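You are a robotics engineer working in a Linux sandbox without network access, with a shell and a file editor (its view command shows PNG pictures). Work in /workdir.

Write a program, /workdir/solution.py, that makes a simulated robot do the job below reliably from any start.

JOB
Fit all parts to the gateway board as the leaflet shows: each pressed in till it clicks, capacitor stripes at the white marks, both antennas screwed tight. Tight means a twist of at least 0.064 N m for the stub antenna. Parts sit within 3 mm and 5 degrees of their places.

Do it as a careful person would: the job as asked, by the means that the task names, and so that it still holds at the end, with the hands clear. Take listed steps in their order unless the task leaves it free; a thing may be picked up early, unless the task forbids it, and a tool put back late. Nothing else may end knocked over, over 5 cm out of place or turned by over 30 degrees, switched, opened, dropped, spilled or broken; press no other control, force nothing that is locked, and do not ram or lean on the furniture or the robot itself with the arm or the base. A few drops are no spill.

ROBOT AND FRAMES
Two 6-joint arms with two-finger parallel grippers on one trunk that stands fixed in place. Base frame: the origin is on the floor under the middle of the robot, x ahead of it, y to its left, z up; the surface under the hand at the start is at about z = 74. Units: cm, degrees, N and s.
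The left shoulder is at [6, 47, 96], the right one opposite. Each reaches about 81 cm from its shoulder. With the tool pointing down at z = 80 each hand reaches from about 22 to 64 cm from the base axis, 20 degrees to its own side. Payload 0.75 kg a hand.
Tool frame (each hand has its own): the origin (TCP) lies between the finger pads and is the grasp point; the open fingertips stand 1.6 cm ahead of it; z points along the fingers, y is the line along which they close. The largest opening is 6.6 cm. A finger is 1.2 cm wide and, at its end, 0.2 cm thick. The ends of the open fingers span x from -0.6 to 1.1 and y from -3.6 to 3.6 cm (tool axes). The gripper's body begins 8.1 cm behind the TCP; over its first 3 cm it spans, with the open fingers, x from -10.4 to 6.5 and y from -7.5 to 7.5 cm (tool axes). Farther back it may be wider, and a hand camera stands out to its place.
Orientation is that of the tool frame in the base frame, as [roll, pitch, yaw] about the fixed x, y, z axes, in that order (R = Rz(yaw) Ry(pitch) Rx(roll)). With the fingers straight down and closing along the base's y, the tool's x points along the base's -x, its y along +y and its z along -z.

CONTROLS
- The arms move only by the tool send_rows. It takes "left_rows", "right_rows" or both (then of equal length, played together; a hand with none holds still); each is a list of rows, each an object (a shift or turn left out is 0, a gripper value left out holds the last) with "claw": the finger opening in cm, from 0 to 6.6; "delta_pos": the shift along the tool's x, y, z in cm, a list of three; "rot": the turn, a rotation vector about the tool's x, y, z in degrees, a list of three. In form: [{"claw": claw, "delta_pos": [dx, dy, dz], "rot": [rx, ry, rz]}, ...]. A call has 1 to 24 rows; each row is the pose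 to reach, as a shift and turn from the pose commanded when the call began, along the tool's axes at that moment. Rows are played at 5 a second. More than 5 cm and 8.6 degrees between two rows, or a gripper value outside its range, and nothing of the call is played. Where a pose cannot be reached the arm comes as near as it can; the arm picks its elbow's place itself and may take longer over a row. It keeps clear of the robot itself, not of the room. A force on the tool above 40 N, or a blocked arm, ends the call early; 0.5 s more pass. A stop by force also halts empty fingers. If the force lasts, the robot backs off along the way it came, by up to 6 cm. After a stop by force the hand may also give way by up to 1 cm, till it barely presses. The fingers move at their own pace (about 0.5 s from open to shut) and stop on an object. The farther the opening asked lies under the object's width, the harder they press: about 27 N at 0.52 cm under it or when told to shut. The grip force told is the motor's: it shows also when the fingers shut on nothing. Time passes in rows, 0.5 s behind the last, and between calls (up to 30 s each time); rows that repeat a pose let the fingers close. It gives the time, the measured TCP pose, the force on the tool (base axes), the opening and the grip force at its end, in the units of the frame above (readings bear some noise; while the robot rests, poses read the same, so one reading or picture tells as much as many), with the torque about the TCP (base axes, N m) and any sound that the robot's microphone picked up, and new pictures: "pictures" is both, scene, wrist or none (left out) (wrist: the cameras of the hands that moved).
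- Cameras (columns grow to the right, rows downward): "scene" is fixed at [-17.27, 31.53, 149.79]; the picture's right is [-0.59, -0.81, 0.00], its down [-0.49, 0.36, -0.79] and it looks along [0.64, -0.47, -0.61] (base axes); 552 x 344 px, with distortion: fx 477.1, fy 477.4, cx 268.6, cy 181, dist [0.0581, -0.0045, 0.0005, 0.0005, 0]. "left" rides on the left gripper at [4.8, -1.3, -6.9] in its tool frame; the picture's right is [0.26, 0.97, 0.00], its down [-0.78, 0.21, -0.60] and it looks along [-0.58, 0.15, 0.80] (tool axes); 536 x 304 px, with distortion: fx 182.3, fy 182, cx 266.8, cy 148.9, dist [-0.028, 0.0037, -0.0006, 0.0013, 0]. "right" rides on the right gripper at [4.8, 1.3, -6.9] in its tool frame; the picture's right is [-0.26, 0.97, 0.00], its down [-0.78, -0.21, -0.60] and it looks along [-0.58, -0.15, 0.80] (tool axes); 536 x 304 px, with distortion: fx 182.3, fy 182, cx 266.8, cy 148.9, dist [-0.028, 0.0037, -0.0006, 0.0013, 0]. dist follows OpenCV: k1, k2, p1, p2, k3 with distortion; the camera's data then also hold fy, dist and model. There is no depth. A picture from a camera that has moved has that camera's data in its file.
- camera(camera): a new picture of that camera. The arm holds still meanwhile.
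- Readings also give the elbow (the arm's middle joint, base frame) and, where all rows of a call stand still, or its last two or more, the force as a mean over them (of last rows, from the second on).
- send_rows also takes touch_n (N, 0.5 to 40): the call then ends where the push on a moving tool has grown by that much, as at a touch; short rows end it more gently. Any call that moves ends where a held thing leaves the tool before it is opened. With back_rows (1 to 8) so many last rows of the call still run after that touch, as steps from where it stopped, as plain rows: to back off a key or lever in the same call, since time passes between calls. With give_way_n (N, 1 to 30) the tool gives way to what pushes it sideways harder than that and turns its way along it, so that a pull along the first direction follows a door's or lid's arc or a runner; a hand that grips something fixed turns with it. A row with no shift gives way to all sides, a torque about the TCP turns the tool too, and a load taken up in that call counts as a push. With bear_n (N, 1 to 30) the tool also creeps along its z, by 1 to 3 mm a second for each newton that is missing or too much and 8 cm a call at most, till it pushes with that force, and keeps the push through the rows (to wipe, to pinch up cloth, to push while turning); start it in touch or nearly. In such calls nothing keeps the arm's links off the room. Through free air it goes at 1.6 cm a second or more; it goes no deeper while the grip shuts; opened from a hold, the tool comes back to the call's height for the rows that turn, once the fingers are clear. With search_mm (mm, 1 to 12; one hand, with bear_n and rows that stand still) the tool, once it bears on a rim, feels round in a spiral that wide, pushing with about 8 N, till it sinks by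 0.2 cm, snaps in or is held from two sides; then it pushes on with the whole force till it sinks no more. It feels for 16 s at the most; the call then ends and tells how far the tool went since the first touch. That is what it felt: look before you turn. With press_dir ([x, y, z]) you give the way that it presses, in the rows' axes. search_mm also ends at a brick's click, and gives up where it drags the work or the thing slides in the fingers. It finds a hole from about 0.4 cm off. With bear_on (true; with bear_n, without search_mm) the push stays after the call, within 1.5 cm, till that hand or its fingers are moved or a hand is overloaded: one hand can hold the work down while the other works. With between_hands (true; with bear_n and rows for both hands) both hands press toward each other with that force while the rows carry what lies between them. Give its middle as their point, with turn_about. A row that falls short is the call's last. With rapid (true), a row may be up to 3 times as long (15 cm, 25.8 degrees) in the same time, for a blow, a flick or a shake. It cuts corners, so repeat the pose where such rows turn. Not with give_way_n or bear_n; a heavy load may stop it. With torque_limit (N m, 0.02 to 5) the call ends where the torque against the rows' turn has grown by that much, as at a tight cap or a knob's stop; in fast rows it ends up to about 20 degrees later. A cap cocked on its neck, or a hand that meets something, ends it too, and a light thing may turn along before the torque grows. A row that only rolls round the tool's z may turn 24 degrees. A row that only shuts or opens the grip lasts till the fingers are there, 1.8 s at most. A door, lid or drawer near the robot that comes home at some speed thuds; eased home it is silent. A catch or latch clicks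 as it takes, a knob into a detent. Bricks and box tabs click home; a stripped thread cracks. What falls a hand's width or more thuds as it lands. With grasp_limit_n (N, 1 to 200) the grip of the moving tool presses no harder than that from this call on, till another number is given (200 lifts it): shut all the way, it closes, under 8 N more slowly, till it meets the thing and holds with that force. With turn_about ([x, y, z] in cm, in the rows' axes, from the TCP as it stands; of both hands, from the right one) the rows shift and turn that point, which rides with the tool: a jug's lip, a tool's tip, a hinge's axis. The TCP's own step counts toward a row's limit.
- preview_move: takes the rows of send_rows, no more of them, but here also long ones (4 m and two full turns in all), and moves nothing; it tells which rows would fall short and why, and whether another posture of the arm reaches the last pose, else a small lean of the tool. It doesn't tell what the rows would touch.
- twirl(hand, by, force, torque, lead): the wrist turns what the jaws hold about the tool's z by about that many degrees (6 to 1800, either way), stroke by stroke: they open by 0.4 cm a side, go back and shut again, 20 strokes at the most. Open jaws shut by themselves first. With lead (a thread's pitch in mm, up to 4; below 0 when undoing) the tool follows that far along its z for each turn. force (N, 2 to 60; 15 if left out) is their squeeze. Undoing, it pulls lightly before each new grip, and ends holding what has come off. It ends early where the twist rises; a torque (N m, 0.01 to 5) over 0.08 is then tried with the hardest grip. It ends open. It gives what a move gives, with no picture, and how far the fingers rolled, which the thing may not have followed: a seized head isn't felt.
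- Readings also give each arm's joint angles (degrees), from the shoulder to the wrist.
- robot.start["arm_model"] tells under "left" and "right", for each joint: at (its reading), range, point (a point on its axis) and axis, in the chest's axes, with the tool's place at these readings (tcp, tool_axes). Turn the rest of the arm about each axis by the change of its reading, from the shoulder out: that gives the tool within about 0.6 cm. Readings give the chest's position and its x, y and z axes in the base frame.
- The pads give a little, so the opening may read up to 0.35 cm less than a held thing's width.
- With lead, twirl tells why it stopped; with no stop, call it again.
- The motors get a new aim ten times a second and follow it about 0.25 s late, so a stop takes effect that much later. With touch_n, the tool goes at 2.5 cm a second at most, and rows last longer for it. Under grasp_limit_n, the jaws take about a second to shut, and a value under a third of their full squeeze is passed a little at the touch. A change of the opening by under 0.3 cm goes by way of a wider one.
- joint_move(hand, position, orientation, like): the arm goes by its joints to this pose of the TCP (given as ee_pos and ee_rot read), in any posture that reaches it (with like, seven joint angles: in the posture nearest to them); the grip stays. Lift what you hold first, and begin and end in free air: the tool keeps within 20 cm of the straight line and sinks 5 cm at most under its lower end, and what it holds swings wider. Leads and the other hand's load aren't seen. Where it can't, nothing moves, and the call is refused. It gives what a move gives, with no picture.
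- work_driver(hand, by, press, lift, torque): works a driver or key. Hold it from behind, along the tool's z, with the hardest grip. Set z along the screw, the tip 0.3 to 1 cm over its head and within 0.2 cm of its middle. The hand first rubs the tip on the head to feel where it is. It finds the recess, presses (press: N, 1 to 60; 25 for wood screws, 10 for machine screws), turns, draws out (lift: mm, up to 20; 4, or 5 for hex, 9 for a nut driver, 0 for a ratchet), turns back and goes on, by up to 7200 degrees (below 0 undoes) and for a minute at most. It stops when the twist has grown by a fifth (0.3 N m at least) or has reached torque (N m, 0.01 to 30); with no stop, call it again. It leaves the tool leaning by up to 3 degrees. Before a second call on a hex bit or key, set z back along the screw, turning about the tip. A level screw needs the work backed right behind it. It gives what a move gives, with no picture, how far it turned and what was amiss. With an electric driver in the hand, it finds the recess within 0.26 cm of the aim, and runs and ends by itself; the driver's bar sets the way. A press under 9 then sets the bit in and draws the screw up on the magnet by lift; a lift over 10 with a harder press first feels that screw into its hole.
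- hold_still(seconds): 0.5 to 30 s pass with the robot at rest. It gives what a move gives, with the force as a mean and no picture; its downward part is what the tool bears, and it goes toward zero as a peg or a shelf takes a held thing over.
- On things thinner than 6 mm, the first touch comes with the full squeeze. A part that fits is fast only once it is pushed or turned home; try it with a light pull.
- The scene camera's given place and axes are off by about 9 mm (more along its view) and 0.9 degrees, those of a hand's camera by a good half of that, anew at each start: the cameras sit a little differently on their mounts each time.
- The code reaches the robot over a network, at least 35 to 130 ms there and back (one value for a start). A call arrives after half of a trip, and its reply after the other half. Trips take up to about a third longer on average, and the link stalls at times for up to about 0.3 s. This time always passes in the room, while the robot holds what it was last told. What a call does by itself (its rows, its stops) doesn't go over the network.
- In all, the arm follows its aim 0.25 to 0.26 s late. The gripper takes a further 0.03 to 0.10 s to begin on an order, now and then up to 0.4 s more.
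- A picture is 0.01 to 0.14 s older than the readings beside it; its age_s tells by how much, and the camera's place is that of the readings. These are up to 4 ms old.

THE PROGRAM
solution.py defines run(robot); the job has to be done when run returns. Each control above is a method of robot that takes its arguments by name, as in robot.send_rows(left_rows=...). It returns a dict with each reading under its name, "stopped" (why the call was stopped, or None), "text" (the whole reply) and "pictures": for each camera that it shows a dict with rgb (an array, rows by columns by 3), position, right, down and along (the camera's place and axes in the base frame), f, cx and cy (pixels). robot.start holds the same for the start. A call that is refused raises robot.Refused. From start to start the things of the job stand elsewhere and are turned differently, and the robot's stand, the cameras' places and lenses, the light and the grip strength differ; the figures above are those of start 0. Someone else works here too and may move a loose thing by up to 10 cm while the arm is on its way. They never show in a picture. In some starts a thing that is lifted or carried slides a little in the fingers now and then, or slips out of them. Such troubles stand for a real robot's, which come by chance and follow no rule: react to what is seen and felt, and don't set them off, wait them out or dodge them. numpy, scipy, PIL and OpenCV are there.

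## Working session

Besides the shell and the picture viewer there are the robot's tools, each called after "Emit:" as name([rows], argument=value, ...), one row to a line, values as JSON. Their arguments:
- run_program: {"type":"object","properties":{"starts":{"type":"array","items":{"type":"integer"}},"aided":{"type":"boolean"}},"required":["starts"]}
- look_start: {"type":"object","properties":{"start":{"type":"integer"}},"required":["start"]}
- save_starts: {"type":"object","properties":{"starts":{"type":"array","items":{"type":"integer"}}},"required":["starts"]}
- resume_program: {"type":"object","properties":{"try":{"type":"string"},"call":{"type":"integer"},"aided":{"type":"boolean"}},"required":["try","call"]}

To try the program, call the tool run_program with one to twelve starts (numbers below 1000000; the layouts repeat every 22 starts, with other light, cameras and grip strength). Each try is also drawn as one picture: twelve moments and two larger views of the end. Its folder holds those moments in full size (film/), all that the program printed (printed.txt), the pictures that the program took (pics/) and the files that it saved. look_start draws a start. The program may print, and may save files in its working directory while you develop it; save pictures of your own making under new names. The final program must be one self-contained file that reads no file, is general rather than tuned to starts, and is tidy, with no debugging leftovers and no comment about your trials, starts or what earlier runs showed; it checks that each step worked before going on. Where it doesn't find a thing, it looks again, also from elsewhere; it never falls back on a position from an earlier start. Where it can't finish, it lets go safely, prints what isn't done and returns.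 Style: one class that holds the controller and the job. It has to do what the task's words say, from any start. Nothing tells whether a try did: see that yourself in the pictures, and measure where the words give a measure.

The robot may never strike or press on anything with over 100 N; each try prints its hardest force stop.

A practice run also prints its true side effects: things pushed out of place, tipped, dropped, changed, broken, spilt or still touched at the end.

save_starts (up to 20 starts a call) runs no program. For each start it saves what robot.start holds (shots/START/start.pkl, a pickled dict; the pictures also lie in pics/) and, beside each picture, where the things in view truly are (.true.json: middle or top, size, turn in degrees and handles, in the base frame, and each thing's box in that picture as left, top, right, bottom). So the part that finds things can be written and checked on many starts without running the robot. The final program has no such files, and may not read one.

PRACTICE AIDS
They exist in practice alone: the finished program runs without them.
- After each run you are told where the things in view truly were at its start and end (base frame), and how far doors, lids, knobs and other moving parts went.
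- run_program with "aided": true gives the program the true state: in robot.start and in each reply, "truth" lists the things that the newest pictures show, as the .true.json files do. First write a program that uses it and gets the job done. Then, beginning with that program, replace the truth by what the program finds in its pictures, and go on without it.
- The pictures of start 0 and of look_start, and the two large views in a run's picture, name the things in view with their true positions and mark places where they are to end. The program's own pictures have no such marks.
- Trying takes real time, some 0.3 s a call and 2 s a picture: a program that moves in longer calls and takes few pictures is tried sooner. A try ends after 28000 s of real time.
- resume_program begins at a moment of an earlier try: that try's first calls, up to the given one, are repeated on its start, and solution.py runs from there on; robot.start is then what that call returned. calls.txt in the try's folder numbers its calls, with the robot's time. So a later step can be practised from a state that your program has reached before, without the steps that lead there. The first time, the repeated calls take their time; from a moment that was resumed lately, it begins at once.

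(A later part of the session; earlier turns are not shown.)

```bash
cd /workdir; cat src/b_parts.py
```

```text
# ---------------------------------------------------------------- the parts
# Each part's frame has the station's axes when the part is seated, and its origin at the part's lowest end.

# Clouds of each material's colours in (warmth, tint, lightness): the middle, and the spread's triangular root.
COLOURS = (
    ("mat", (-22, -1, 53), (3.6, 0.4, 2.3, -8.1, -0.3, 16.2)),
    ("mat", (-23, -1, 89), (2.9, 0.0, 1.5, 2.2, -1.6, 15.7)),
    ("mat", (-18, -2, 126), (3.9, 0.0, 1.2, 9.4, -1.4, 10.1)),
    ("tray", (21, 17, 45), (6.9, 2.9, 2.7, -1.7, 5.5, 23.1)),
    ("tray", (19, 16, 92), (3.6, 0.8, 1.8, -8.5, -6.1, 15.0)),
    ("tray", (11, 10, 134), (4.2, 2.4, 1.9, -8.8, -4.7, 9.5)),
    ("orange", (57, 6, 54), (15.1, -2.4, 3.8, 2.9, -4.1, 20.6)),
    ("orange", (58, -8, 108), (20.2, -4.0, 5.6, -15.5, -8.3, 8.8)),
    ("red", (65, 41, 53), (15.1, 6.4, 2.9, 4.5, -12.9, 21.6)),
    ("blue", (-60, -4, 82), (10.7, 1.0, 4.5, 14.8, -23.7, 13.5)),
    ("navy", (-41, 12, 58), (10.7, 0.5, 3.9, 1.3, -6.4, 28.9)),
    ("green", (-10, -34, 39), (7.2, -0.7, 8.4, -2.5, -15.4, 24.5)),
    ("green", (-3, -32, 108), (4.2, 2.9, 10.7, 5.2, 13.6, 13.0)),
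    ("white", (2, 1, 111), (3.0, 0.1, 1.4, -1.7, 0.5, 14.0)),
    ("white", (2, 0, 142), (2.7, 0.3, 1.2, -1.1, -1.8, 12.2)),
    ("black", (-2, 3, -1), (6.1, 1.5, 2.2, -0.3, 5.6, 27.8)),
    ("gold", (32, -11, 73), (11.6, -2.3, 2.9, -3.8, -10.6, 38.8)),
    ("purple", (-12, 38, 58), (8.0, 0.0, 11.0, 0.0, 0.0, 30.0)))
MATERIALS = ["mat", "tray", "orange", "red", "blue", "navy", "green", "white", "black", "gold", "purple", "pale", "mirror"]
PLAIN = MATERIALS.index("pale")
# How much each colour speaks for a material other than its own: "pale" and "mirror" take on their surroundings.
LIKENESS = {"pale": dict(white=1, mat=-0.3, tray=-0.3, navy=-1), "mirror": dict(white=0.2, mat=0, tray=0, navy=-0.7),
            "gold": dict(white=0.2, black=0.1, green=0.3, orange=0), "white": dict(navy=-1),
            "navy": dict(blue=0.3, black=0, purple=0.3, white=-0.5), "blue": dict(navy=0.3, white=0),
            "red": dict(white=0, orange=0), "orange": dict(gold=0.3, red=0.3, white=-0.2), "purple": dict(navy=0.3),
            "black": dict(green=-0.6), "green": dict(black=-0.2, gold=0)}
EVIDENCE = np.array([[LIKENESS.get(material, {}).get(seen, 1 if seen == material else -1 if k < 2 else -0.4)
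                      for material in MATERIALS] + [0] for k, seen in enumerate(MATERIALS[:PLAIN])], np.float32)


def even_directions(count):
    height, around = 1 - (2 * np.arange(count) + 1) / count, np.arange(count) * np.pi * (3 - np.sqrt(5))
    return np.c_[np.sqrt(1 - height ** 2)[:, None] * np.c_[np.cos(around), np.sin(around)], height]


DIRECTIONS = even_directions(150)


def first_piece(pieces, origin, rays):
    """The number of the piece that each ray meets first (-1 for none), and after how many ray lengths."""
    depths = np.array([entry(piece, origin, rays) for piece in pieces])
    return np.where(np.isfinite(depths.min(0)), depths.argmin(0), -1), depths.min(0)


def surface_samples(pieces, count):
    """Points over the pieces, with the area that each stands for and the directions it is seen from."""
    rng = np.random.default_rng(0)
    sides = [np.cross(*(piece.triangles[:, i] - piece.triangles[:, 0] for i in (1, 2))) / 2 for piece in pieces]
    areas = [np.linalg.norm(side, axis=1) for side in sides]
    shares = np.array([area.sum() ** 0.75 for area in areas])
    points, normals, materials = [], [], []
    for piece, area, n in zip(pieces, areas, np.ceil(count * shares / shares.sum()).astype(int)):
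        corners = piece.triangles[np.searchsorted(np.cumsum(area), (np.arange(n) + 0.5) / n * area.sum())]
        s, t = np.sqrt((np.arange(n) * 0.7549 + rng.random()) % 1), (np.arange(n) * 0.5698 + rng.random()) % 1
        spots = (np.c_[1 - s, s * (1 - t), s * t][..., None] * corners).sum(1)
        face = (spots @ piece.planes[:, :3].T + piece.planes[:, 3]).argmax(1)
        points.append(spots)
        normals.append(piece.planes[face, :3] * area.sum() / max(n, 1))
        materials += [MATERIALS.index(piece.material)] * n
    points, normals = np.concatenate(points), np.concatenate(normals)
    seen = np.array([first_piece(pieces, 100 * d, points - 100 * d)[1] > 0.9999 for d in DIRECTIONS])
    facing = DIRECTIONS @ unit(normals).T > 0
    kept = (seen & facing).any(0)
    return Record(points=points[kept], normals=normals[kept], materials=np.array(materials)[kept],
                  seen=(seen | ~facing)[:, kept])


def edge_samples(pieces):
    """Points along the pieces' edges, with their directions, the normals of the two faces and the piece's number."""
    rows = []
    for number, piece in enumerate(pieces):
        if np.sort(np.ptp(piece.vertices, axis=0))[1] > 0.2:
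            for line, sides in zip(piece.lines, piece.sides):
                if np.linalg.norm(line[1] - line[0]) > 0.14:
                    rows += [(*found, piece.planes[sides, :3], number) for found in zip(*along_lines([line], 0.25))]
    return Record(**dict(zip(("points", "directions", "normals", "pieces"), map(np.array, zip(*rows)))))


def resting(corners, middle, up):
    """The pose in which a body lies on a level floor with this direction up and its middle over the origin."""
    up = unit(np.array(up, float))
    axis = unit(np.cross(up, EZ)) if abs(up[2]) < 1 else EX
    return pose(-((corners - middle) @ up).min() * EZ, about(axis, slant(-up))) @ pose(-middle)


def model(name, sockets, colour, pieces, bulk, symmetry, ups, **more):
    """A kind of part: its visible pieces, the plain bodies that enclose it and how often it repeats in a turn."""
    corners = np.concatenate([piece.vertices for piece in pieces])
    return Record(name=name, sockets=sockets, colour=colour, pieces=pieces, bulk=bulk, hull=solid(corners),
                  rests=np.array([resting(corners, bulk[0].vertices.mean(0), up) for up in ups]),
                  height=corners[:, 2].max(), symmetry=about(EZ, np.arange(0, 360, 360 // symmetry)),
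                  materials=np.array([MATERIALS.index(piece.material) for piece in pieces] + [-1]),
                  samples=surface_samples(pieces, 260), edges=edge_samples(pieces), **more)


def shield_can(name, socket, x, y):
    pieces = [block(x - 0.02, y - 0.02, (0, 1.19), "mirror"), block(x - 0.02, y - 0.02, (1.19, 1.2), "white")]
    return model(name, [socket], "white", pieces, [block(x, y, (0, 1.2))], 4 if x == y else 2, [EZ])


def heat_sink():
    fins = [block(2.6, (y - 0.05, y + 0.05), (0.22, 2.0), "black") for y in np.linspace(-1.18, 1.18, 7)]
    return model("heat sink", ["U1", "U2"], "black", [block(2.6, 4.4, (0, 0.22), "black")] + fins,
                 [block(2.6, 2.46, (0, 2.0)), block(2.6, 4.4, (0, 0.25))], 2, [EZ, EX])


def fuse(colour, socket):
    pieces = [block(1.78, 0.38, (0.65, 1.72), colour), block(1.88, 0.48, (1.72, 1.88), colour)]
    pieces += [block(x, 0.06, (0, 0.65), "pale") for x in ((-0.72, -0.2), (0.2, 0.72))]
    return model(colour + " fuse", [socket], colour, pieces, [block(1.85, 0.5, (0.65, 1.9)), block(1.44, 0.08, (0, 0.65))], 2, [(0, 1, 0.055)])


def terminal_plug(ways, socket):
    bulk = [block((-0.66, 0.69), 0.762 * ways - 0.03, (0.9, 2.49), "green"), block((-0.25, 0.65), 0.762 * ways - 0.2, (0, 0.9), "green")]
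    pieces = list(bulk)
    for y in 0.762 * (np.arange(ways) - (ways - 1) / 2):
        pieces += [block((-0.67, -0.66), (y - 0.22, y + 0.22), (1.28, 1.8), "black"),
                   rod(0.45, (2.49, 2.5), "pale", (0.1, y), 8)]
    return model("%d-way plug" % ways, [socket], "green", pieces, bulk, 1, [EZ, EX, -EX, EY, -EY])


def relay():
    pieces = [block(2.37, 1.57, (1.05, 3.4), "orange"), block(2.37, 1.57, (0.8, 1.05), "black")]
    pieces += [block(x, (y - 0.03, y + 0.03), (0, 0.8), "gold") for x in ((-0.85, -0.3), (0.3, 0.85)) for y in (-0.4, 0.4)]
    return model("relay", ["K1", "K2", "K3"], "orange", pieces, [block(2.4, 1.6, (0.8, 3.4)), block(1.7, 0.88, (0, 0.8))], 2, [EZ, EX, EY, -EZ])


def capacitor():
    arc = np.radians(np.linspace(-25, 25, 4))
    stripe = solid([(-1.115 * np.cos(a), 1.115 * np.sin(a), z) for a in arc for z in (0.55, 3.61)], "pale")
    pieces = [rod(2.2, (0.55, 3.6), "navy"), stripe, rod(1.7, (3.6, 3.61), "mirror")]
    pieces += [rod(0.15, (0, 0.55), "pale", (x, 0), 5) for x in (-0.5, 0.5)]
    return model("capacitor", ["C1", "C2"], "navy", pieces, [rod(2.2, (0.55, 3.6)), block(1.15, 0.15, (0, 0.55))], 1,
                 about(EZ, np.arange(0, 360, 30)) @ EX)


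def radio_card(colour, socket, key):
    pieces = [block(1.1, 3.37, (0.7, 3.49), "white"), block(0.95, 3.1, (3.49, 3.5), colour)]
    pieces += [block(0.16, y, (0, 0.7), "gold") for y in ((-1.4, key - 0.25), (key + 0.25, 1.4))]
    pieces += [block((-0.56, -0.55), 1.9, (1.35, 2.0), "mirror"), block((-0.56, -0.55), 2.3, (2.35, 2.8), "mirror")]
    return model(colour + " radio card", [socket], "white", pieces, [block(1.16, 3.4, (0.7, 3.5)), block(0.16, 2.8, (0, 0.7))], 1, [-EX, EX, EY, -EY])


def antenna():
    pieces = [rod((1.15, 0.9), (1.0, 5.8), "black", sides=12), rod(1.4, (0, 1.0), "black", sides=12)]
    return model("antenna", ["ANT1", "ANT2"], "black", pieces, pieces, 12, [EZ, (1, 0, 0.05)])


# The leaflet's steps, in order.
STEPS = ([shield_can("medium can", "SH1", 2.9, 3.7), shield_can("small can", "SH2", 2.7, 2.7),
          shield_can("long can", "SH3", 2.5, 4.9)], [heat_sink()], [fuse("red", "F1"), fuse("blue", "F2")],
         [terminal_plug(3, "J1"), terminal_plug(4, "J2"), terminal_plug(5, "J3")], [relay()], [capacitor()],
         [radio_card("orange", "M1", 0.5), radio_card("purple", "M2", -0.5)], [antenna()])
MODELS = [kind for step in STEPS for kind in step]
```

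```bash
cd /workdir; cat src/c_see.py
```

```text
# ---------------------------------------------------------------- measuring with the hand cameras

def pixel_slopes(lens, camera, points, normals):
    """How far each point's pixel moves along its normal as the point moves along the outer axes."""
    local = apply(inverse(camera), points)
    change = project(lens, local[:, None] + 0.01 * np.eye(3)) - project(lens, local)[:, None]
    return 100 * (change * normals[:, None]).sum(-1) @ camera[:3, :3].T


def step_slopes(slopes, points, pivot):
    """The same for a step of the whole body that the points belong to."""
    return np.c_[slopes, np.radians(np.cross(points - pivot, slopes))]


def robust_step(slopes, errors, sigma, prior, offset):
    """The step that best removes the errors while keeping near the prior, and what the errors tell of it."""
    step = np.zeros(slopes.shape[1])
    for softness in (6.0, 3.0, 2.0, 2.0):
        weight = 1 / sigma ** 2 / (1 + ((errors - slopes @ step) / sigma / softness) ** 2) ** 2
        information = (slopes.T * weight) @ slopes
        step = np.linalg.solve(information + prior, slopes.T @ (weight * errors) - prior @ offset)
    return step, information, np.abs(errors - slopes @ step) < 2.5 * sigma


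def joined(*finders):
    return lambda camera: [np.concatenate(column) for column in zip(*(find(camera) for find in finders))]


def fit_camera(lens, camera, start, spread, stages):
    """Refines a camera's pose; each stage finds points of known lines in the picture."""
    prior = np.diag(1 / np.square(spread))
    for find, sigma in stages:
        points, normals, errors, clear = find(camera)
        points, normals, errors = points[clear], normals[clear], errors[clear]
        slopes = -step_slopes(pixel_slopes(lens, camera, points, normals), points, camera[:3, 3])
        step, information, good = robust_step(slopes, errors, sigma, prior, difference(camera, start))
        camera = nudged(camera, step)
    return Record(camera=camera, information=information, found=int(good.sum()), tried=len(clear))


def search_camera(lens, start, spread, shapes, widths, rng):
    """Coarse search for the camera's pose at which each set of lines encloses its marked pixels."""
    total = np.zeros(6)
    for i, width in enumerate(widths):
        images = [cv2.GaussianBlur(inside, (0, 0), 0.6 * width) for _, _, inside in shapes]

        def score(steps):
            back = inverse(nudged(start, total + steps))
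            contrasts = []
            for (points, directions, _), image in zip(shapes, images):
                pixels, normals = line_normals(lens, apply(back, points), directions @ back[:, :3, :3].swapaxes(1, 2))
                contrast = sample(image, pixels - width * normals) - sample(image, pixels + width * normals)
                contrasts.append(contrast * in_picture(image, pixels))
            return np.hstack(contrasts).mean(1) - 0.002 * (((total + steps) / spread) ** 2).sum(1)

        total = total + best_of(score, np.array(spread) / (1 + 1.5 * i), 8, 300, rng)[0]
    return nudged(start, total)


def measure_mount(view, start, rng):
    """The camera's pose on the hand, from the outlines of the open fingers."""
    points, directions = along_lines(FINGER_EDGES, 0.25)
    points = points + view.width / 2 * EY
    points, directions = np.r_[points, points @ MIRROR], np.r_[directions, -directions @ MIRROR]
    light = view.rgb.max(2)
    spread = (0.6, 0.6, 0.6, 0.5, 0.5, 0.5)

    def finder(reach):
        def find(camera):
            back = inverse(camera)
            pixels, normals = line_normals(view.lens, apply(back, points), directions @ back[:3, :3].T)
            errors, rise = find_steps(light, pixels, normals, reach)
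            dark = sample(light, pixels + (errors - 2.5)[:, None] * normals) < 125
            return points, normals, errors, (rise > 35) & dark & in_picture(light, pixels, 6)
        return find

    guess = search_camera(view.lens, start, spread, [(points, directions, np.clip((130 - light) / 50, 0, 1))],
                          (7, 2.5), rng)
    fit = fit_camera(view.lens, guess, start, spread, [(finder(r), r / 10) for r in (8, 5, 3, 2)])
    return fit if fit.found > 0.65 * fit.tried else None


def greenness(rgb):
    """1 where a pixel has the board's green, 0 where it is not green at all."""
    return np.clip(((rgb[..., 1] - np.maximum(rgb[..., 0], rgb[..., 2])) / (rgb[..., 1] + 20) - 0.03) / 0.15, 0, 1)


def pinkness(rgb):
    return np.clip(((np.minimum(rgb[..., 0], 1.15 * rgb[..., 2]) - rgb[..., 1]) / (rgb[..., 0] + 20) + 0.06) / 0.16, 0, 1)


def blueness(rgb):
    return np.clip(((rgb[..., 2] - rgb[..., 0]) / (rgb[..., 2] + 20) - 0.08) / 0.15, 0, 1)


def balance(mat):
    """The gains that give the mat its usual colour."""
    return (np.array([125.0, 165.0, 200.0]) / mat).astype(np.float32)


def find_pattern(view, start, spread, pattern, rng):
    """The level pose near the start at which each group of points falls on its colour."""
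    maps = [cv2.GaussianBlur(colour(view.rgb), (0, 0), 1.0) for _, colour, _ in pattern]

    def places(steps):
        return nudged(start, np.insert(steps, [2, 2, 2], 0, axis=-1))

    def score(steps):
        local = inverse(view.camera) @ places(steps)
        total = -0.003 * ((steps / spread) ** 2).sum(1)
        for image, (points, _, weight) in zip(maps, pattern):
            pixels = project(view.lens, apply(local, points))
            total += weight * np.where(in_picture(image, pixels), sample(image, pixels), 0.3).mean(1)
        return total

    step, value = best_of(score, np.array(spread, float), 12, 500, rng)
    return places(step), value


def find_station(view, rng):
    """Roughly where the green board lies between its two pink trays."""
    sides = np.array([[-1], [1]])
    trays = grid(np.linspace(-7, 10, 6), (sides * np.linspace(18.6, 44.7, 7)).ravel(), TRAY_LEVEL)
    board = grid(np.linspace(-8, 8, 6), np.linspace(-13.5, 13.5, 7), 0)
    pattern = [(trays, pinkness, 0.7), (board, greenness, 0.3)]
    return find_pattern(view, pose([50, -20, TABLE_HEIGHT - TABLE_LEVEL]), (8, 18, 4), pattern, rng)


def find_leaflet(view, station, rng):
    """Where the leaflet's foot cuts the blue mat off."""
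    heights = np.array([1.0, 3.0, 5.0])[:, None] * unit(np.array([15.4, 0, 25.2]))
    sheet = np.concatenate([heights + y * EY for y in (-20.2, 20.2)] + [heights[0] + grid([0], range(-18, 19, 4), 0)])
    mat = np.concatenate([heights + y * EY for y in (-22, 22)] + [grid([-0.9], range(-18, 19, 4), 0)])
    pattern = [(mat, blueness, 1.0), (sheet, blueness, -1.0)]
    return find_pattern(view, station @ pose([20, 0, TABLE_LEVEL]), (3, 9, 4), pattern, rng)


def measure_board(view, start, spread, blockers, rng):
    """The camera's pose in the station's frame, from the board's rim and the frames printed on it."""
    green, pink = greenness(view.rgb), pinkness(view.rgb)
    white = cv2.GaussianBlur(np.log(view.rgb.sum(2) + 60), (0, 0), 0.5)

    def visible(camera, lines, bodies, margin):
        back = inverse(camera)
        local = apply(back, lines[0])
        pixels, normals = line_normals(view.lens, local, lines[1] @ back[:3, :3].T)
        keep = in_picture(green, pixels, 5) & (local[:, 2] > 2)
        keep &= sample(view.finger_distance, pixels) > margin + 1
        points, pixels, normals = lines[0][keep], pixels[keep], normals[keep]
        for side in (-1, 1):
            rays = sight_lines(view.lens, np.r_[pixels + 2 * side * normals, [[0, 0]]])[:-1] @ camera[:3, :3].T
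            keep = np.isinf(nearest_entry(bodies, camera[:3, 3], rays))
            points, pixels, normals = points[keep], pixels[keep], normals[keep]
        return points, pixels, normals

    def rim(image, lines, reach):
        def find(camera):
            points, pixels, normals = visible(camera, lines, blockers, reach / 2)
            errors, rise = find_steps(image, pixels, normals, reach)
            return points, normals, errors, rise > 0.25
        return find

    def frames(reach):
        def find(camera):
            points, pixels, normals = visible(camera, PRINT_POINTS, blockers, 2)
            offsets = np.arange(-reach, reach + 0.01, 0.5)
            middle, left, right = (across(white, pixels, normals, offsets + k) for k in (0, -1.7, 1.7))
            errors, ridge = peak(middle - (left + right) / 2 - 0.3 * np.abs(left - right), offsets)
            return points, normals, errors, ridge > 0.03
        return find

    camera, stages = start, [(frames(2.5), 0.5), (frames(2), 0.3), (frames(1.5), 0.25)]
    if spread[0] > 0.2:
        rims = [(green, RIM_POINTS), (pink, tray_rims(start[:3, 3]))]
        shapes = [(points, -directions, np.where(view.finger_distance > 0, image, 0.5).astype(np.float32))
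                  for image, (points, directions) in rims]
        camera = search_camera(view.lens, start, spread, shapes, (10, 3) if spread[0] > 0.5 else (3,), rng)
        stages = [(joined(*(rim(*r, reach) for r in rims)), reach / 6) for reach in (6, 3)] + [
            (joined(frames(reach), rim(*rims[1], 2.5)), sigma) for reach, sigma in ((3, 0.7), (2, 0.4), (1.5, 0.3))]
    return fit_camera(view.lens, camera, start, spread, stages)


def finger_distance(lens, shape, mount, width):
    """For each pixel, how many pixels it lies from the fingers."""
    v, u = np.mgrid[0:shape[0]:2, 0:shape[1]:2]
    rays = sight_lines(lens, np.stack([u, v], -1) + 0.5) @ mount[:3, :3].T
    free = np.isinf(nearest_entry(fingers_at(np.eye(4), width), mount[:3, 3], rays)).reshape(u.shape)
    distance = cv2.distanceTransform(free.astype(np.uint8), cv2.DIST_L2, 5)
    return cv2.resize(np.maximum(2 * distance - 1, 0), shape[1::-1])


def shows(view, points, margin):
    """Which points lie in the picture, that many pixels from its border and from the fingers."""
    local = apply(inverse(view.camera), points)
    pixels = project(view.lens, local)
    return (local[..., 2] > 1) & in_picture(view.rgb, pixels, margin) & (sample(view.finger_distance, pixels) > margin)


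def weight_root(information, floor):
    """The matrix that weighs a measured pose, allowing for a least uncertainty."""
    covariance = np.linalg.inv(information + 1e-6 * np.eye(6)) + np.diag(np.square(floor))
    return np.linalg.cholesky(np.linalg.inv(covariance)).T
```

```bash
cd /workdir; cat src/d_fit.py
```

```text
# ---------------------------------------------------------------- finding the parts in pictures

def tones(rgb):
    """Warmth, tint and lightness of colours."""
    return np.log(rgb + 25) @ np.array([[70, 0, -70], [41, -82, 41], [33, 33, 33]]).T - (0, 0, 400)


def colour_table():
    """For each colour, in steps of four, how likely each material is."""
    tone = tones(4 * np.mgrid[0:64, 0:64, 0:64].reshape(3, -1).T + 1.5)
    odds = np.zeros((len(tone), PLAIN), np.float32)
    for material, middle, (a, b, c, d, e, f) in COLOURS:
        far = np.square((tone - middle) @ np.linalg.inv([[a, b, d], [0, c, e], [0, 0, f]])).sum(1)
        odds[:, MATERIALS.index(material)] += (1 + far / 8) ** -5.5 / (a * c * f)
    odds[:, :2] *= np.clip(np.exp((tone[:, 2:] - 55) / 15), 0.05, 4)
    return (odds / (odds.sum(1, keepdims=True) + 1e-30)).reshape(64, 64, 64, -1).astype(np.float16)


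COLOUR_TABLE = colour_table()


def materials_in(rgb):
    index = np.clip(rgb / 4, 0, 63).astype(np.uint8)
    return COLOUR_TABLE[index[..., 0], index[..., 1], index[..., 2]].astype(np.float32)


def patch_of(view, middle, radius):
    """The piece of a view round a point, with each pixel's evidence for each material; None if it is out of sight."""
    local = apply(inverse(view.camera), middle)
    if local[2] < 2 or np.abs(local[:2]).max() > 2 * local[2]:
        return None
    half = 1.1 * radius * view.lens[0] * np.linalg.norm(local) / local[2] ** 2 + 4
    u0, v0 = np.maximum(project(view.lens, local) - half, 0).astype(int)
    u1, v1 = np.maximum(project(view.lens, local) + half, 0).astype(int)
    rgb = view.rgb[v0:v1, u0:u1].astype(np.float32) * view.gains
    if min(rgb.shape[:2]) < 10:
        return None
    free = view.finger_distance[v0:v1, u0:u1] > 1.5
    free[[0, -1]], free[:, [0, -1]] = False, False
    chances = materials_in(rgb)
    doubtful = chances * ((view.scenery[v0:v1, u0:u1, None] >> np.arange(PLAIN)) & 1)
    evidence = ((chances - doubtful) @ EVIDENCE + doubtful @ np.where(EVIDENCE > 0, 0, 2 * EVIDENCE).clip(-1)) * free[..., None]
    lens = (*view.lens[:2], view.lens[2] - u0, view.lens[3] - v0, *view.lens[4:])
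    v, u = np.mgrid[0:rgb.shape[0], 0:rgb.shape[1]]
    return Record(view=view, window=np.s_[v0:v1, u0:u1], rgb=rgb, lens=lens, camera=view.camera, free=free,
                  evidence=evidence.astype(np.float32), blurred={},
                  rays=sight_lines(lens, np.stack([u, v], -1)).reshape(*u.shape, 3),
                  scale=view.lens[0] / np.linalg.norm(local))


def rough_scores(kind, places, patches, blur):
    """How well the colours bear out each pose of a part, in square cm; the evidence is blurred by that many cm."""
    total, samples = 0, kind.samples
    for patch in patches:
        rows = patch.rgb.shape[0]
        if blur not in patch.blurred:
            soft = cv2.GaussianBlur(patch.evidence, (0, 0), max(blur * patch.scale, 0.5)) * patch.free[..., None]
            patch.blurred[blur] = np.concatenate(soft.transpose(2, 0, 1))
        local = (inverse(patch.camera) @ places).astype(np.float32)
        pixels = project(patch.lens, apply(local, samples.points))
        pixels[..., 1] = np.clip(pixels[..., 1], 0, rows - 1) + rows * samples.materials
        eyes = inverse(local)[:, :3, 3] - kind.height / 2 * EZ
        facing = np.maximum(unit(eyes) @ samples.normals.T, 0) * samples.seen[(eyes @ DIRECTIONS.T).argmax(1)]
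        size = (patch.lens[0] / patch.scale) ** 2 / (eyes ** 2).sum(1)
        total = total + size * (facing * sample(patch.blurred[blur], pixels)).sum(1)
    return total


def drawn(kind, place, patch):
    """The material that each pixel of a patch shows if the part lies there; -1 beside the part."""
    eye = inverse(place) @ patch.camera
    rays = patch.rays @ eye[:3, :3].T
    inside = np.isfinite(entry(kind.hull, eye[:3, 3], rays))
    picture = np.full(inside.shape, -1)
    picture[inside] = kind.materials[first_piece(kind.pieces, eye[:3, 3], rays[inside])[0]]
    return picture


def fine_score(kind, place, patches):
    """The evidence for a pose, pixel by pixel, and the most that it could be (square cm)."""
    score = most = 0
    for patch in patches:
        picture = drawn(kind, place, patch)
        score += np.take_along_axis(patch.evidence, picture[..., None], 2).sum() / patch.scale ** 2
        most += ((picture >= 0) & (picture <= PLAIN) & patch.free).sum() / patch.scale ** 2
    return score, most


def middle_of(kind, place):
    return apply(place, kind.height / 2 * EZ)


def moved(kind, places, steps):
    """Poses of a part nudged about its middle."""
    return nudged(places @ pose(kind.height / 2 * EZ), steps) @ pose(-kind.height / 2 * EZ)


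def find_edges(kind, place, patch, reach):
    """Where the part's visible edges lie in a patch: points, their normals in the picture and the offsets found."""
    edges, eye = kind.edges, inverse(place) @ patch.camera
    facing = (unit(eye[:3, 3] - edges.points)[:, None] * edges.normals).sum(-1)
    rim = facing.prod(1) < 0
    crease = (facing.min(1) > 0.25) & (edges.normals.prod(1).sum(1) < 0.5) & (reach < 3)
    keep = np.nonzero(rim | crease)[0]
    keep = keep[first_piece(kind.pieces, eye[:3, 3], edges.points[keep] - eye[:3, 3])[1] > 0.997]
    local = inverse(eye)
    pixels, normals = line_normals(patch.lens, apply(local, edges.points[keep]), edges.directions[keep] @ local[:3, :3].T)
    beside = pixels + np.array([-1.2, 1.2])[:, None, None] * normals
    rays = sight_lines(patch.lens, np.r_[beside.reshape(-1, 2), [[0, 0]]])[:-1] @ eye[:3, :3].T
    first, second = kind.materials[first_piece(kind.pieces, eye[:3, 3], rays)[0]].reshape(2, -1)
    offsets = np.arange(-reach, reach + 0.01, 0.5)
    if reach >= 3:
        rise = across(patch.evidence, pixels, normals, offsets + 1.0) - across(patch.evidence, pixels, normals, offsets - 1.0)
        rows = np.arange(len(keep))
        response, least = rise[rows, :, second] - rise[rows, :, first], 0.5
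    else:
        rise = across(patch.rgb, pixels, normals, offsets + 0.75) - across(patch.rgb, pixels, normals, offsets - 0.75)
        response, least = np.linalg.norm(rise, axis=-1), 14
    errors, strength = peak(response, offsets)
    free = sample(patch.free.astype(np.float32), pixels + np.array([-2.0, 2.0])[:, None, None] * normals).min(0) > 0.99
    clear = (strength > least) & free & ((first != second) | crease[keep])
    return apply(place, edges.points[keep][clear]), normals[clear], errors[clear], np.where(first != second, 1, 0.4)[clear], keep[clear]


def fit_edges(kind, place, patches, prior=None, start=None, reaches=(4, 3, 2, 1.5, 1.5)):
    """Refines a part's pose by its edges, near a start pose of which the prior tells how well it is known."""
    start = place if start is None else start
    prior = np.diag(1 / np.square([0.5] * 3 + [10] * 3)) if prior is None else prior
    lift = pose(kind.height / 2 * EZ)
    for reach in reaches:
        slopes, errors = [], []
        for patch in patches:
            points, normals, found, trust, _ = find_edges(kind, place, patch, reach)
            along = pixel_slopes(patch.lens, patch.camera, points, normals)
            slopes.append(step_slopes(along, points, middle_of(kind, place)) * trust[:, None])
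            errors.append(found * trust)
        step, information, _ = robust_step(np.concatenate(slopes), np.concatenate(errors), 0.15 + reach / 7, 4 * prior,
                                           difference(place @ lift, start @ lift))
        place = moved(kind, place, step)
    return place, information / 4


# Per round of the search: blur, shift and turn of the trials, trials for each pose, poses kept.
SEARCH_ROUNDS = ((0.3, 0.5, 6, 2, 40), (0.3, 0.25, 9, 8, 20), (0.3, 0.15, 7, 12, 10), (0.12, 0.12, 5, 20, 6),
                 (0.12, 0.07, 3, 25, 2))


def search_part(kind, middle, floor, patches, rng):
    """Poses near a point that the colours bear out: the best two flat on the floor and the best two leaning."""
    lift = pose(kind.height / 2 * EZ)
    spins = pose(rotation=about(EZ, np.arange(0, 360, 15)))[:, None]
    flat = (pose([*middle[:2], floor]) @ spins @ kind.rests).reshape(-1, 4, 4)
    leaning = pose(middle, Rotation.random(250, random_state=rng).as_matrix()) @ inverse(lift)
    found = []
    for places, freedom in ((flat, [1, 1, 0, 0, 0, 1]), (leaning, 1)):
        if found:
            places = np.r_[places, moved(kind, found[0], rng.normal(0, [0.2] * 3 + [15] * 3, (25, 2, 6))).reshape(-1, 4, 4)]
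        for blur, shift, swing, tries, kept in SEARCH_ROUNDS:
            steps = rng.normal(0, [shift] * 3 + [swing] * 3, (max(tries, 200 // len(places)), len(places), 6)) * freedom
            trials = np.r_[[places], moved(kind, places, steps)]
            sunk = np.maximum(TABLE_HEIGHT - 0.1 - apply(trials, kind.hull.vertices)[..., 2].min(-1), 0)
            scores = rough_scores(kind, trials.reshape(-1, 4, 4), patches, blur).reshape(sunk.shape) - 8 * sunk
            best = np.argsort(-scores.max(0))[:kept]
            places = trials[scores.argmax(0)[best], best]
        found.append(places)
    return found


def twins_of(kind, place):
    """Kinds and poses that look much like this one."""
    turns = [np.eye(3), *about(np.eye(3), [180] * 3)]
    if kind.name == "capacitor":
        turns = [flip @ roll for flip in turns[:2] for roll in about(EZ, np.arange(0, 360, 15))]
    elif kind.name in ("relay", "3-way plug") or "card" in kind.name:
        axis = EY if kind.name == "relay" else EX
        turns += [quarter @ t for quarter in about(axis, [90]) for t in turns]
    lift = pose(kind.height / 2 * EZ)
    alike = [other for other in MODELS if other is kind or "card" in other.name and "card" in kind.name]
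    return [(other, place @ lift @ pose(rotation=t) @ inverse(lift)) for other in alike for t in turns]


def scenery_of(view, station, leaflet):
    """For each pixel, a bit for each material that the fixed things there can look like."""
    v, u = np.mgrid[0:view.rgb.shape[0]:4, 0:view.rgb.shape[1]:4]
    rays = sight_lines(view.lens, np.stack([u, v], -1) + 1.5) @ view.camera[:3, :3].T
    eye = view.camera[:3, 3]
    depth = (TABLE_HEIGHT - eye[2]) / np.minimum(rays[:, 2], -1e-3)
    away = (np.abs(apply(inverse(station), eye + rays * depth[:, None])[:, :2] - (9.5, 0)) > (37, 64)).any(1)
    away |= nearest_entry([(PLINTH, np.eye(4)), (LEAFLET, leaflet)], eye, rays) < depth
    bits = np.zeros(view.rgb.shape[:2], np.uint16)
    for where, materials in ((away, MATERIALS[2:PLAIN]),
                             (np.isfinite(nearest_entry([(b, station) for b in CARRIER], eye, rays)), ("black", "white", "gold")),
                             (np.isfinite(nearest_entry([(BOARD, station)], eye, rays)), ("green",))):
        wide = cv2.resize(cv2.dilate(where.reshape(u.shape).astype(np.uint8), np.ones((3, 3))), bits.shape[::-1])
        bits |= wide * np.uint16(sum(1 << MATERIALS.index(m) for m in materials))
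    return bits


def polish(kind, place, patches):
    """The kind and pose, among this one and its look-alikes, that fits best once its edges are fitted."""
    twins = twins_of(kind, fit_edges(kind, place, patches, reaches=(4, 3, 2))[0])
    rough = [rough_scores(other, spot[None], patches, 0)[0] for other, spot in twins]
    fits = []
    for other, spot in (twins[i] for i in np.argsort(rough)[::-1][:3]):
        spot, information = fit_edges(other, spot, patches, reaches=(3, 2, 1.5))
        score, most = fine_score(other, spot, patches)
        fits.append(Record(kind=other, place=spot, information=information, score=score, most=most))
    return max(fits, key=lambda fit: fit.score)
```

```bash
cd /workdir; cat src/m_class.py
```

```text
# ---------------------------------------------------------------- the controller and the job

class GatewayAssembler:
    """Drives both arms, keeps a calibrated picture of the bench and fits the parts one by one."""

    def __init__(self, robot):
        self.robot = robot
        self.rng = np.random.default_rng(0)
        self.arms = {hand: Record(command=None, claw=OPEN, offsets=np.zeros(6), base=np.eye(4), mount=MOUNT[hand],
                                  mount_fits=[], board_fits=[], lag_data=[], lag=LAG_PRIOR.copy(), masks={}, held=None)
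                     for hand in HANDS}
        self.station = self.leaflet = None
        self.calibration = np.zeros(36)
        self.take(robot.start)
        for hand, arm in self.arms.items():
            arm.command = arm.reading

    # ------------------------------------------------------------ readings and motion

    def take(self, reply):
        """Notes the readings of a reply."""
        self.reply = reply
        for hand, arm in self.arms.items():
            axes = Rotation.from_euler("xyz", reply[hand + "_ee_rot"], degrees=True).as_matrix()
            arm.reading = pose(reply[hand + "_ee_pos"], axes)
            coarse = np.delete(reply[hand + "_joint angles"], 2) * JOINT_SIGN[hand] - JOINT_ZERO
            exact = joints_near(hand, arm.reading, coarse)
            arm.q = exact if np.abs(exact - coarse).max() < 1.5 else coarse
            arm.width = reply[hand + "_grip_width"]
            arm.force = np.array(reply.get(hand + "_mean force") or reply[hand + "_wrist_force"], float)
        return reply

    def tool_at(self, hand, q):
        arm = self.arms[hand]
        return arm.base @ forward(hand, q + arm.offsets)

    def tool(self, hand):
        """Where the tool truly is."""
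        return self.tool_at(hand, self.arms[hand].q)

    def joints_for(self, hand, tool, like):
        """The joint readings at which the tool truly has this pose."""
        arm = self.arms[hand]
        return joints_near(hand, inverse(arm.base) @ tool, like + arm.offsets) - arm.offsets

    def aim_for(self, hand, q, travel):
        """The joint command that comes to rest at q after this travel, against weight and friction."""
        return q - (self.arms[hand].lag * lag_terms(q, np.clip(travel / 0.15, -1, 1))).sum(1)

    def learn_lag(self, hand, aim, travel):
        """Refits the model of how far each joint trails its command."""
        arm = self.arms[hand]
        arm.lag_data.append((lag_terms(arm.q, np.sign(travel)), arm.q - aim, np.abs(travel) > 0.4))
        terms, lags, moved = (np.array(column) for column in zip(*arm.lag_data[-60:]))
        for j in range(6):
            use = moved[:, j] & (np.abs(lags[:, j] - terms[:, j] @ LAG_PRIOR[j]) < 1.5)
            a, b = terms[use, j], lags[use, j]
            arm.lag[j] += np.linalg.solve(a.T @ a + 0.7 * np.eye(3),
                                          a.T @ (b - a @ arm.lag[j]) + 0.7 * (LAG_PRIOR[j] - arm.lag[j]))

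    def send(self, hand, commands, claw=None, **options):
        """Plays commanded poses as rows, with more rows between where the steps are too long."""
        arm = self.arms[hand]
        if claw is not None:
            arm.claw = float(np.clip(claw, 0, OPEN))
        poses = [arm.command]
        for command in commands:
            start, step = poses[-1], difference(command, poses[-1])
            count = int(max(np.linalg.norm(step[:3]) / 4.5, np.linalg.norm(step[3:]) / 8)) + 1
            poses += [nudged(start, step * (i + 1) / count) for i in range(count)]
        for first in range(1, len(poses), 24):
            steps = inverse(arm.command) @ np.array(poses[first:first + 24])
            rows = [{"claw": arm.claw, "delta_pos": s[:3, 3].tolist(), "rot": turn_vector(s[:3, :3]).tolist()}
                    for s in steps]
            reply = self.take(self.robot.send_rows(**{hand + "_rows": rows}, **options))
            if reply["stopped"]:
                arm.command = arm.reading
                break
            arm.command = arm.command @ steps[-1]
        return reply

    def follow(self, hand, path, free=True, **options):
        """Moves through joint readings, each commanded so that the arm comes to rest on it."""
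        aims, travel = [], np.zeros(6)
        for before, q in zip([self.arms[hand].q, *path], path):
            travel = np.where(travel * (q - before) > 0, travel, 0) + q - before
            aims.append(self.aim_for(hand, q, travel))
        reply = self.send(hand, forward(hand, np.array(aims)), **options)
        if free and not reply["stopped"]:
            self.learn_lag(hand, aims[-1], travel)
        return reply

    def straight_path(self, hand, q, goal, stride):
        """Joint readings along a straight line from q to a true pose, or None if the arm cannot follow it."""
        start = self.tool_at(hand, q)
        step = difference(goal, start)
        count = int(np.ceil(max(np.linalg.norm(step[:3]) / stride, np.linalg.norm(step[3:]) / 5.5, 0.01)))
        path = [q]
        for i in range(1, count + 1):
            path.append(self.joints_for(hand, nudged(start, step * i / count), path[-1]))
        path = np.array(path)
        if np.isnan(path).any() or np.abs(np.diff(path, axis=0)).max() > 20 or joint_room(path[1:]).min() < -5:
            return None
        return path[1:]

    def glide(self, hand, goal, stride=2.5, **options):
        """Moves the tool in a straight line to a true pose."""
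        path = self.straight_path(hand, self.arms[hand].q, goal, stride)
        if path is None:
            raise Trouble("the %s hand cannot go straight to its goal" % hand)
        return self.follow(hand, path, **options)

    def swing(self, hand, q):
        """Goes by the joints to these joint readings."""
        arm = self.arms[hand]
        travel = q - arm.q
        aim = self.aim_for(hand, q, travel)
        command = forward(hand, aim)
        angles = Rotation.from_matrix(command[:3, :3]).as_euler("xyz", degrees=True)
        like = np.insert((aim + JOINT_ZERO) * JOINT_SIGN[hand], 2, 0.0)
        reply = self.take(self.robot.joint_move(hand=hand, position=command[:3, 3].tolist(),
                                                orientation=angles.tolist(), like=like.tolist()))
        arm.command = arm.reading if reply["stopped"] else command
        if reply["stopped"]:
            raise Trouble("the %s arm was stopped on its way" % hand)
        self.learn_lag(hand, aim, travel)

    def obstacles(self, without=None):
        """Everything that the hands must keep clear of."""
        things = [placed(PLINTH, np.eye(4)), placed(LEAFLET, self.leaflet)]
        things += [placed(body, self.station) for body in CARRIER + TRAYS + POCKETS + FIXTURES + WALLS]
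        return things + self.part_obstacles(without)

    def hand_points(self, hand, width=None):
        arm = self.arms[hand]
        return hand_skin(arm.mount, arm.width if width is None else width)

    def posture(self, hand, tools):
        """The joint readings best suited for true tool poses, and the room that they leave the joints."""
        arm = self.arms[hand]
        both = postures(hand, inverse(arm.base) @ tools) - arm.offsets
        room = joint_room(both)
        merit = np.where(room < 0, -999, np.minimum(room, 15) - 0.1 * np.abs(np.nan_to_num(both[..., 3])))
        best = merit.argmax(-1)[..., None]
        return np.take_along_axis(both, best[..., None], -2)[..., 0, :], np.take_along_axis(room, best, -1)[..., 0]

    def rise(self, hand, q, height):
        """Joint readings on the way up from q until the tool is at this height: straight, or by the shoulder."""
        tool = self.tool_at(hand, q)
        climb = height - tool[2, 3]
        if climb < 0.3:
            return np.array([q])
        path = self.straight_path(hand, q, shifted(tool, climb * EZ), 3.0)
        if path is None:
            lever = np.linalg.norm((tool[:3, 3] - SHOULDER[hand])[:2])
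            path = q - np.outer(np.linspace(0, np.degrees(climb / lever), int(climb / 3) + 2)[1:], np.eye(6)[1])
        return np.r_[[q], path]

    def travel(self, hand, q):
        """Goes to joint readings, rising first and coming down last as far as the things between demand."""
        arm = self.arms[hand]
        points, obstacles = self.hand_points(hand), self.obstacles()
        for height in TABLE_HEIGHT + np.array([0, 8, 11, 14, 17, 20, 24, 28, 34]):
            up, down = self.rise(hand, arm.q, height), self.rise(hand, q, height)[::-1]
            between = np.linspace(up[-1], down[0], int(np.abs(down[0] - up[-1]).max() / 3) + 2)
            tools = self.tool_at(hand, between)
            ends = np.minimum(*(np.abs(between - between[i]).max(1) for i in (0, -1)))
            if (clearance(tools[::4], *points, obstacles, 1.0).min() >= 1.0
                    and (clearance(tools, *points, obstacles, 2.5) >= np.minimum(1.0 + ends / 8, 2.5)).all()):
                break
        else:
            raise Trouble("no free way for the %s hand" % hand)
        if len(up) > 1:
            self.follow(hand, up[1:])
        self.swing(hand, down[0])
        if len(down) > 1:
            self.follow(hand, down[1:])

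    def park(self, hand):
        """Takes an arm out of the other one's way."""
        if np.abs(self.arms[hand].q - PARKED).max() > 3:
            self.travel(hand, PARKED)

    def use(self, hand):
        self.park(HANDS[hand == "left"])

    def grip(self, hand, claw, **options):
        return self.send(hand, [self.arms[hand].command], claw, **options)

    # ------------------------------------------------------------ pictures and calibration

    def view_of(self, hand):
        """The hand camera's picture in the last reply."""
        arm, picture = self.arms[hand], self.reply["pictures"][hand]
        view = Record(hand=hand, rgb=picture["rgb"].astype(np.float32), lens=lens_of(picture), q=arm.q.copy(),
                      width=arm.width)
        self.place_view(view)
        return view

    def place_view(self, view):
        """Gives a view its camera pose and finger mask by the present calibration."""
        arm = self.arms[view.hand]
        view.tool = self.tool_at(view.hand, view.q)
        view.camera = view.tool @ arm.mount
        key = (round(view.width, 1), len(arm.mount_fits))
        if key not in arm.masks:
            arm.masks[key] = finger_distance(view.lens, view.rgb.shape, arm.mount, key[0])
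        view.finger_distance = arm.masks[key]

    def look(self, hand, claw=None):
        self.grip(hand, claw, pictures="wrist")
        return self.view_of(hand)

    def viewpoint(self, hands, target, distances, dislike, ignore=None):
        """The hand and joint readings that best show a point; dislike rates sight lines and joint readings."""
        options = []
        for hand in hands:
            arm = self.arms[hand]
            for rank, distance in enumerate(distances):
                tools = pose(target - ATTITUDES @ (arm.mount[:3, 3] + distance * SIGHT[hand]), ATTITUDES)
                q, room = self.posture(hand, tools)
                tools, q, room = tools[room > 0], q[room > 0], room[room > 0]
                cost = (dislike(tools[:, :3, :3] @ SIGHT[hand], q) + 8 * rank + 0.04 * np.abs(q - arm.q).sum(1)
                        + np.maximum(8 - room, 0))
                options += zip(cost, [hand] * len(q), q, tools)
        options.sort(key=lambda option: option[0])
        obstacles = self.obstacles()
        screens = [(o.body, o.place) for o in self.obstacles(ignore) if np.linalg.norm(
            np.clip(target, o.low, o.high) - target) < 8]
        for _, hand, q, tool in options[:250]:
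            eye = (tool @ self.arms[hand].mount)[:3, 3]
            if (clearance(tool[None], *self.hand_points(hand, OPEN), obstacles, 1.2)[0] >= 1.2
                    and nearest_entry(screens, eye, (target - eye)[None])[0] > 0.97):
                return hand, q
        raise Trouble("no hand can look there")

    def look_from(self, hand, q):
        self.use(hand)
        self.travel(hand, q)
        return self.look(hand, OPEN)

    def scene_view(self):
        picture = self.robot.camera(camera="scene")["pictures"]["scene"]
        axes = np.c_[picture["right"], picture["down"], picture["along"]]
        return Record(rgb=picture["rgb"].astype(np.float32), lens=lens_of(picture),
                      camera=pose(picture["position"], axes))

    def locate_station(self):
        """Finds the board, its trays and the leaflet roughly, with the arms out of the way."""
        for hand in HANDS:
            self.swing(hand, PARKED)
        view = self.scene_view()
        self.station, value = max((find_station(view, self.rng) for _ in range(2)), key=lambda found: found[1])
        if value < 0.55:
            raise Trouble("the board is not in sight")
        mat = apply(inverse(view.camera) @ self.station, grid((-12, 13), range(-44, 45, 4), TABLE_LEVEL))
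        view.rgb *= balance(np.median(sample(view.rgb, project(view.lens, mat)), 0))
        self.leaflet = max((find_leaflet(view, self.station, self.rng) for _ in range(2)), key=lambda f: f[1])[0]

    def calibrate_arm(self, hand, targets):
        """Looks at the station in many postures of the wrist, and fits the arm's model to what it sees."""
        arm = self.arms[hand]
        tried = [np.full(6, 999.0)]

        def dislike(sights, q):
            apart = np.linalg.norm((q[:, None] - tried) * [1, 1, 1, 1, 1, 0.4], axis=2).min(1)
            return np.maximum(slant(sights) - (40 if arm.board_fits else 20), 0) - 0.5 * np.minimum(apart, 80)

        for target in targets:
            known = len(arm.board_fits)
            distances = (17, 21, 25, 30, 36) if known > 1 else (26, 31, 36)
            _, q = self.viewpoint([hand], apply(self.station, target), distances, dislike)
            tried.append(q)
            view = self.look_from(hand, q)
            if len(arm.mount_fits) < 2:
                self.learn_mount(view)
            spread = (2, 2, 1, 3, 3, 4) if known == 0 else (1, 1, 0.7, 2, 2, 2.5) if known < 3 else (0.3,) * 3 + (0.7,) * 3
            self.learn_board(view, spread)
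        if len(arm.board_fits) < 3 or not arm.mount_fits:
            raise Trouble("the %s arm could not be calibrated" % hand)

    def sweep(self, spots, distance):
        """Takes pictures from this distance until all these spots of the bench have been seen."""
        views = []
        spots = spots[np.argsort(spots[:, 1] + 0.3 * spots[:, 0])]
        while len(spots):
            near = np.linalg.norm((spots - spots[0]) * [1, 0.6, 1], axis=1) < 0.55 * distance
            spin = self.rng.uniform(0, 6, 2)

            def dislike(sights, q):
                return 0.6 * np.abs(slant(sights) - 20) + sights[:, :2] @ spin

            try:
                aim = self.viewpoint(HANDS, spots[near].mean(0), distance + np.array([0, 4, 8]), dislike)
            except Trouble:
                spots = spots[~near]
                continue
            view = self.look_from(*aim)
            views.append(view)
            rays = spots - view.camera[:3, 3]
            covered = shows(view, spots, 6) & (slant(unit(rays)) < 52) & (np.linalg.norm(rays, axis=1) < 1.5 * distance)
            spots = spots[~covered] if covered[near].any() else spots[~near]
        return views

    def bench_spots(self):
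        """A grid over the part of the bench where loose things can lie."""
        local = grid(np.arange(-30, 25, 3), np.arange(-57, 58, 3), TABLE_LEVEL + 1)
        spots = apply(self.station, local[(np.abs(local[:, :2]) > (8, 13)).any(1)])
        behind = apply(inverse(self.leaflet), spots)
        return spots[(spots[:, 0] > 21) & ((behind[:, 0] < -1) | (np.abs(behind[:, 1]) > 23))]

    def learn_mount(self, view):
        """Uses the fingers' outlines in a picture for the calibration."""
        arm = self.arms[view.hand]
        fit = measure_mount(view, MOUNT[view.hand], self.rng)
        if fit:
            arm.mount_fits.append(Record(camera=fit.camera, weight=weight_root(fit.information, (0.1,) * 3 + (0.2,) * 3)))
            self.calibrate()
        return fit

    def learn_board(self, view, spread):
        """Uses the board's print in a picture for the calibration; tells whether it was recognised."""
        self.place_view(view)
        back = inverse(self.station)
        fit = measure_board(view, back @ view.camera, spread, self.board_blockers(view), self.rng)
        if fit.found < 50 or fit.found < 0.6 * fit.tried:
            return False
        self.arms[view.hand].board_fits.append(
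            Record(q=view.q, camera=fit.camera, weight=weight_root(fit.information, (0.03,) * 3 + (0.08,) * 3)))
        self.calibrate()
        self.place_view(view)
        return True

    def board_blockers(self, view):
        return [(body, np.eye(4)) for body in FIXTURES]

    def calibrate(self):
        """Fits the station's place and each arm's joint offsets, base and camera mount to all measurements."""
        def unpack(x):
            station = nudged(self.station, np.insert(x[..., :3], [2, 2, 2], 0, axis=-1))
            return station, {hand: (p[..., :6], base_pose(hand, p[..., 6:12]), nudged(MOUNT[hand], p[..., 12:]))
                             for hand, p in zip(HANDS, (x[..., 3:21], x[..., 21:]))}

        def errors(x):
            station, arms = unpack(x)
            parts = [x[:, :3] / 30, x[:, 3:] / np.tile(CALIBRATION_SPREAD, 2)]
            for hand, (offsets, base, mount) in arms.items():
                parts += [difference(mount, fit.camera) @ fit.weight.T for fit in self.arms[hand].mount_fits]
                parts += [difference(inverse(station) @ base @ forward(hand, fit.q + offsets) @ mount, fit.camera)
                          @ fit.weight.T for fit in self.arms[hand].board_fits]
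            return np.hstack(parts)

        x, self.misfit = least_errors(errors, np.r_[np.zeros(3), self.calibration], 5)
        station, arms = unpack(x)
        self.leaflet = station @ inverse(self.station) @ self.leaflet
        self.station, self.calibration = station, x[3:]
        for hand, arm in self.arms.items():
            arm.offsets, arm.base, arm.mount = arms[hand]
```

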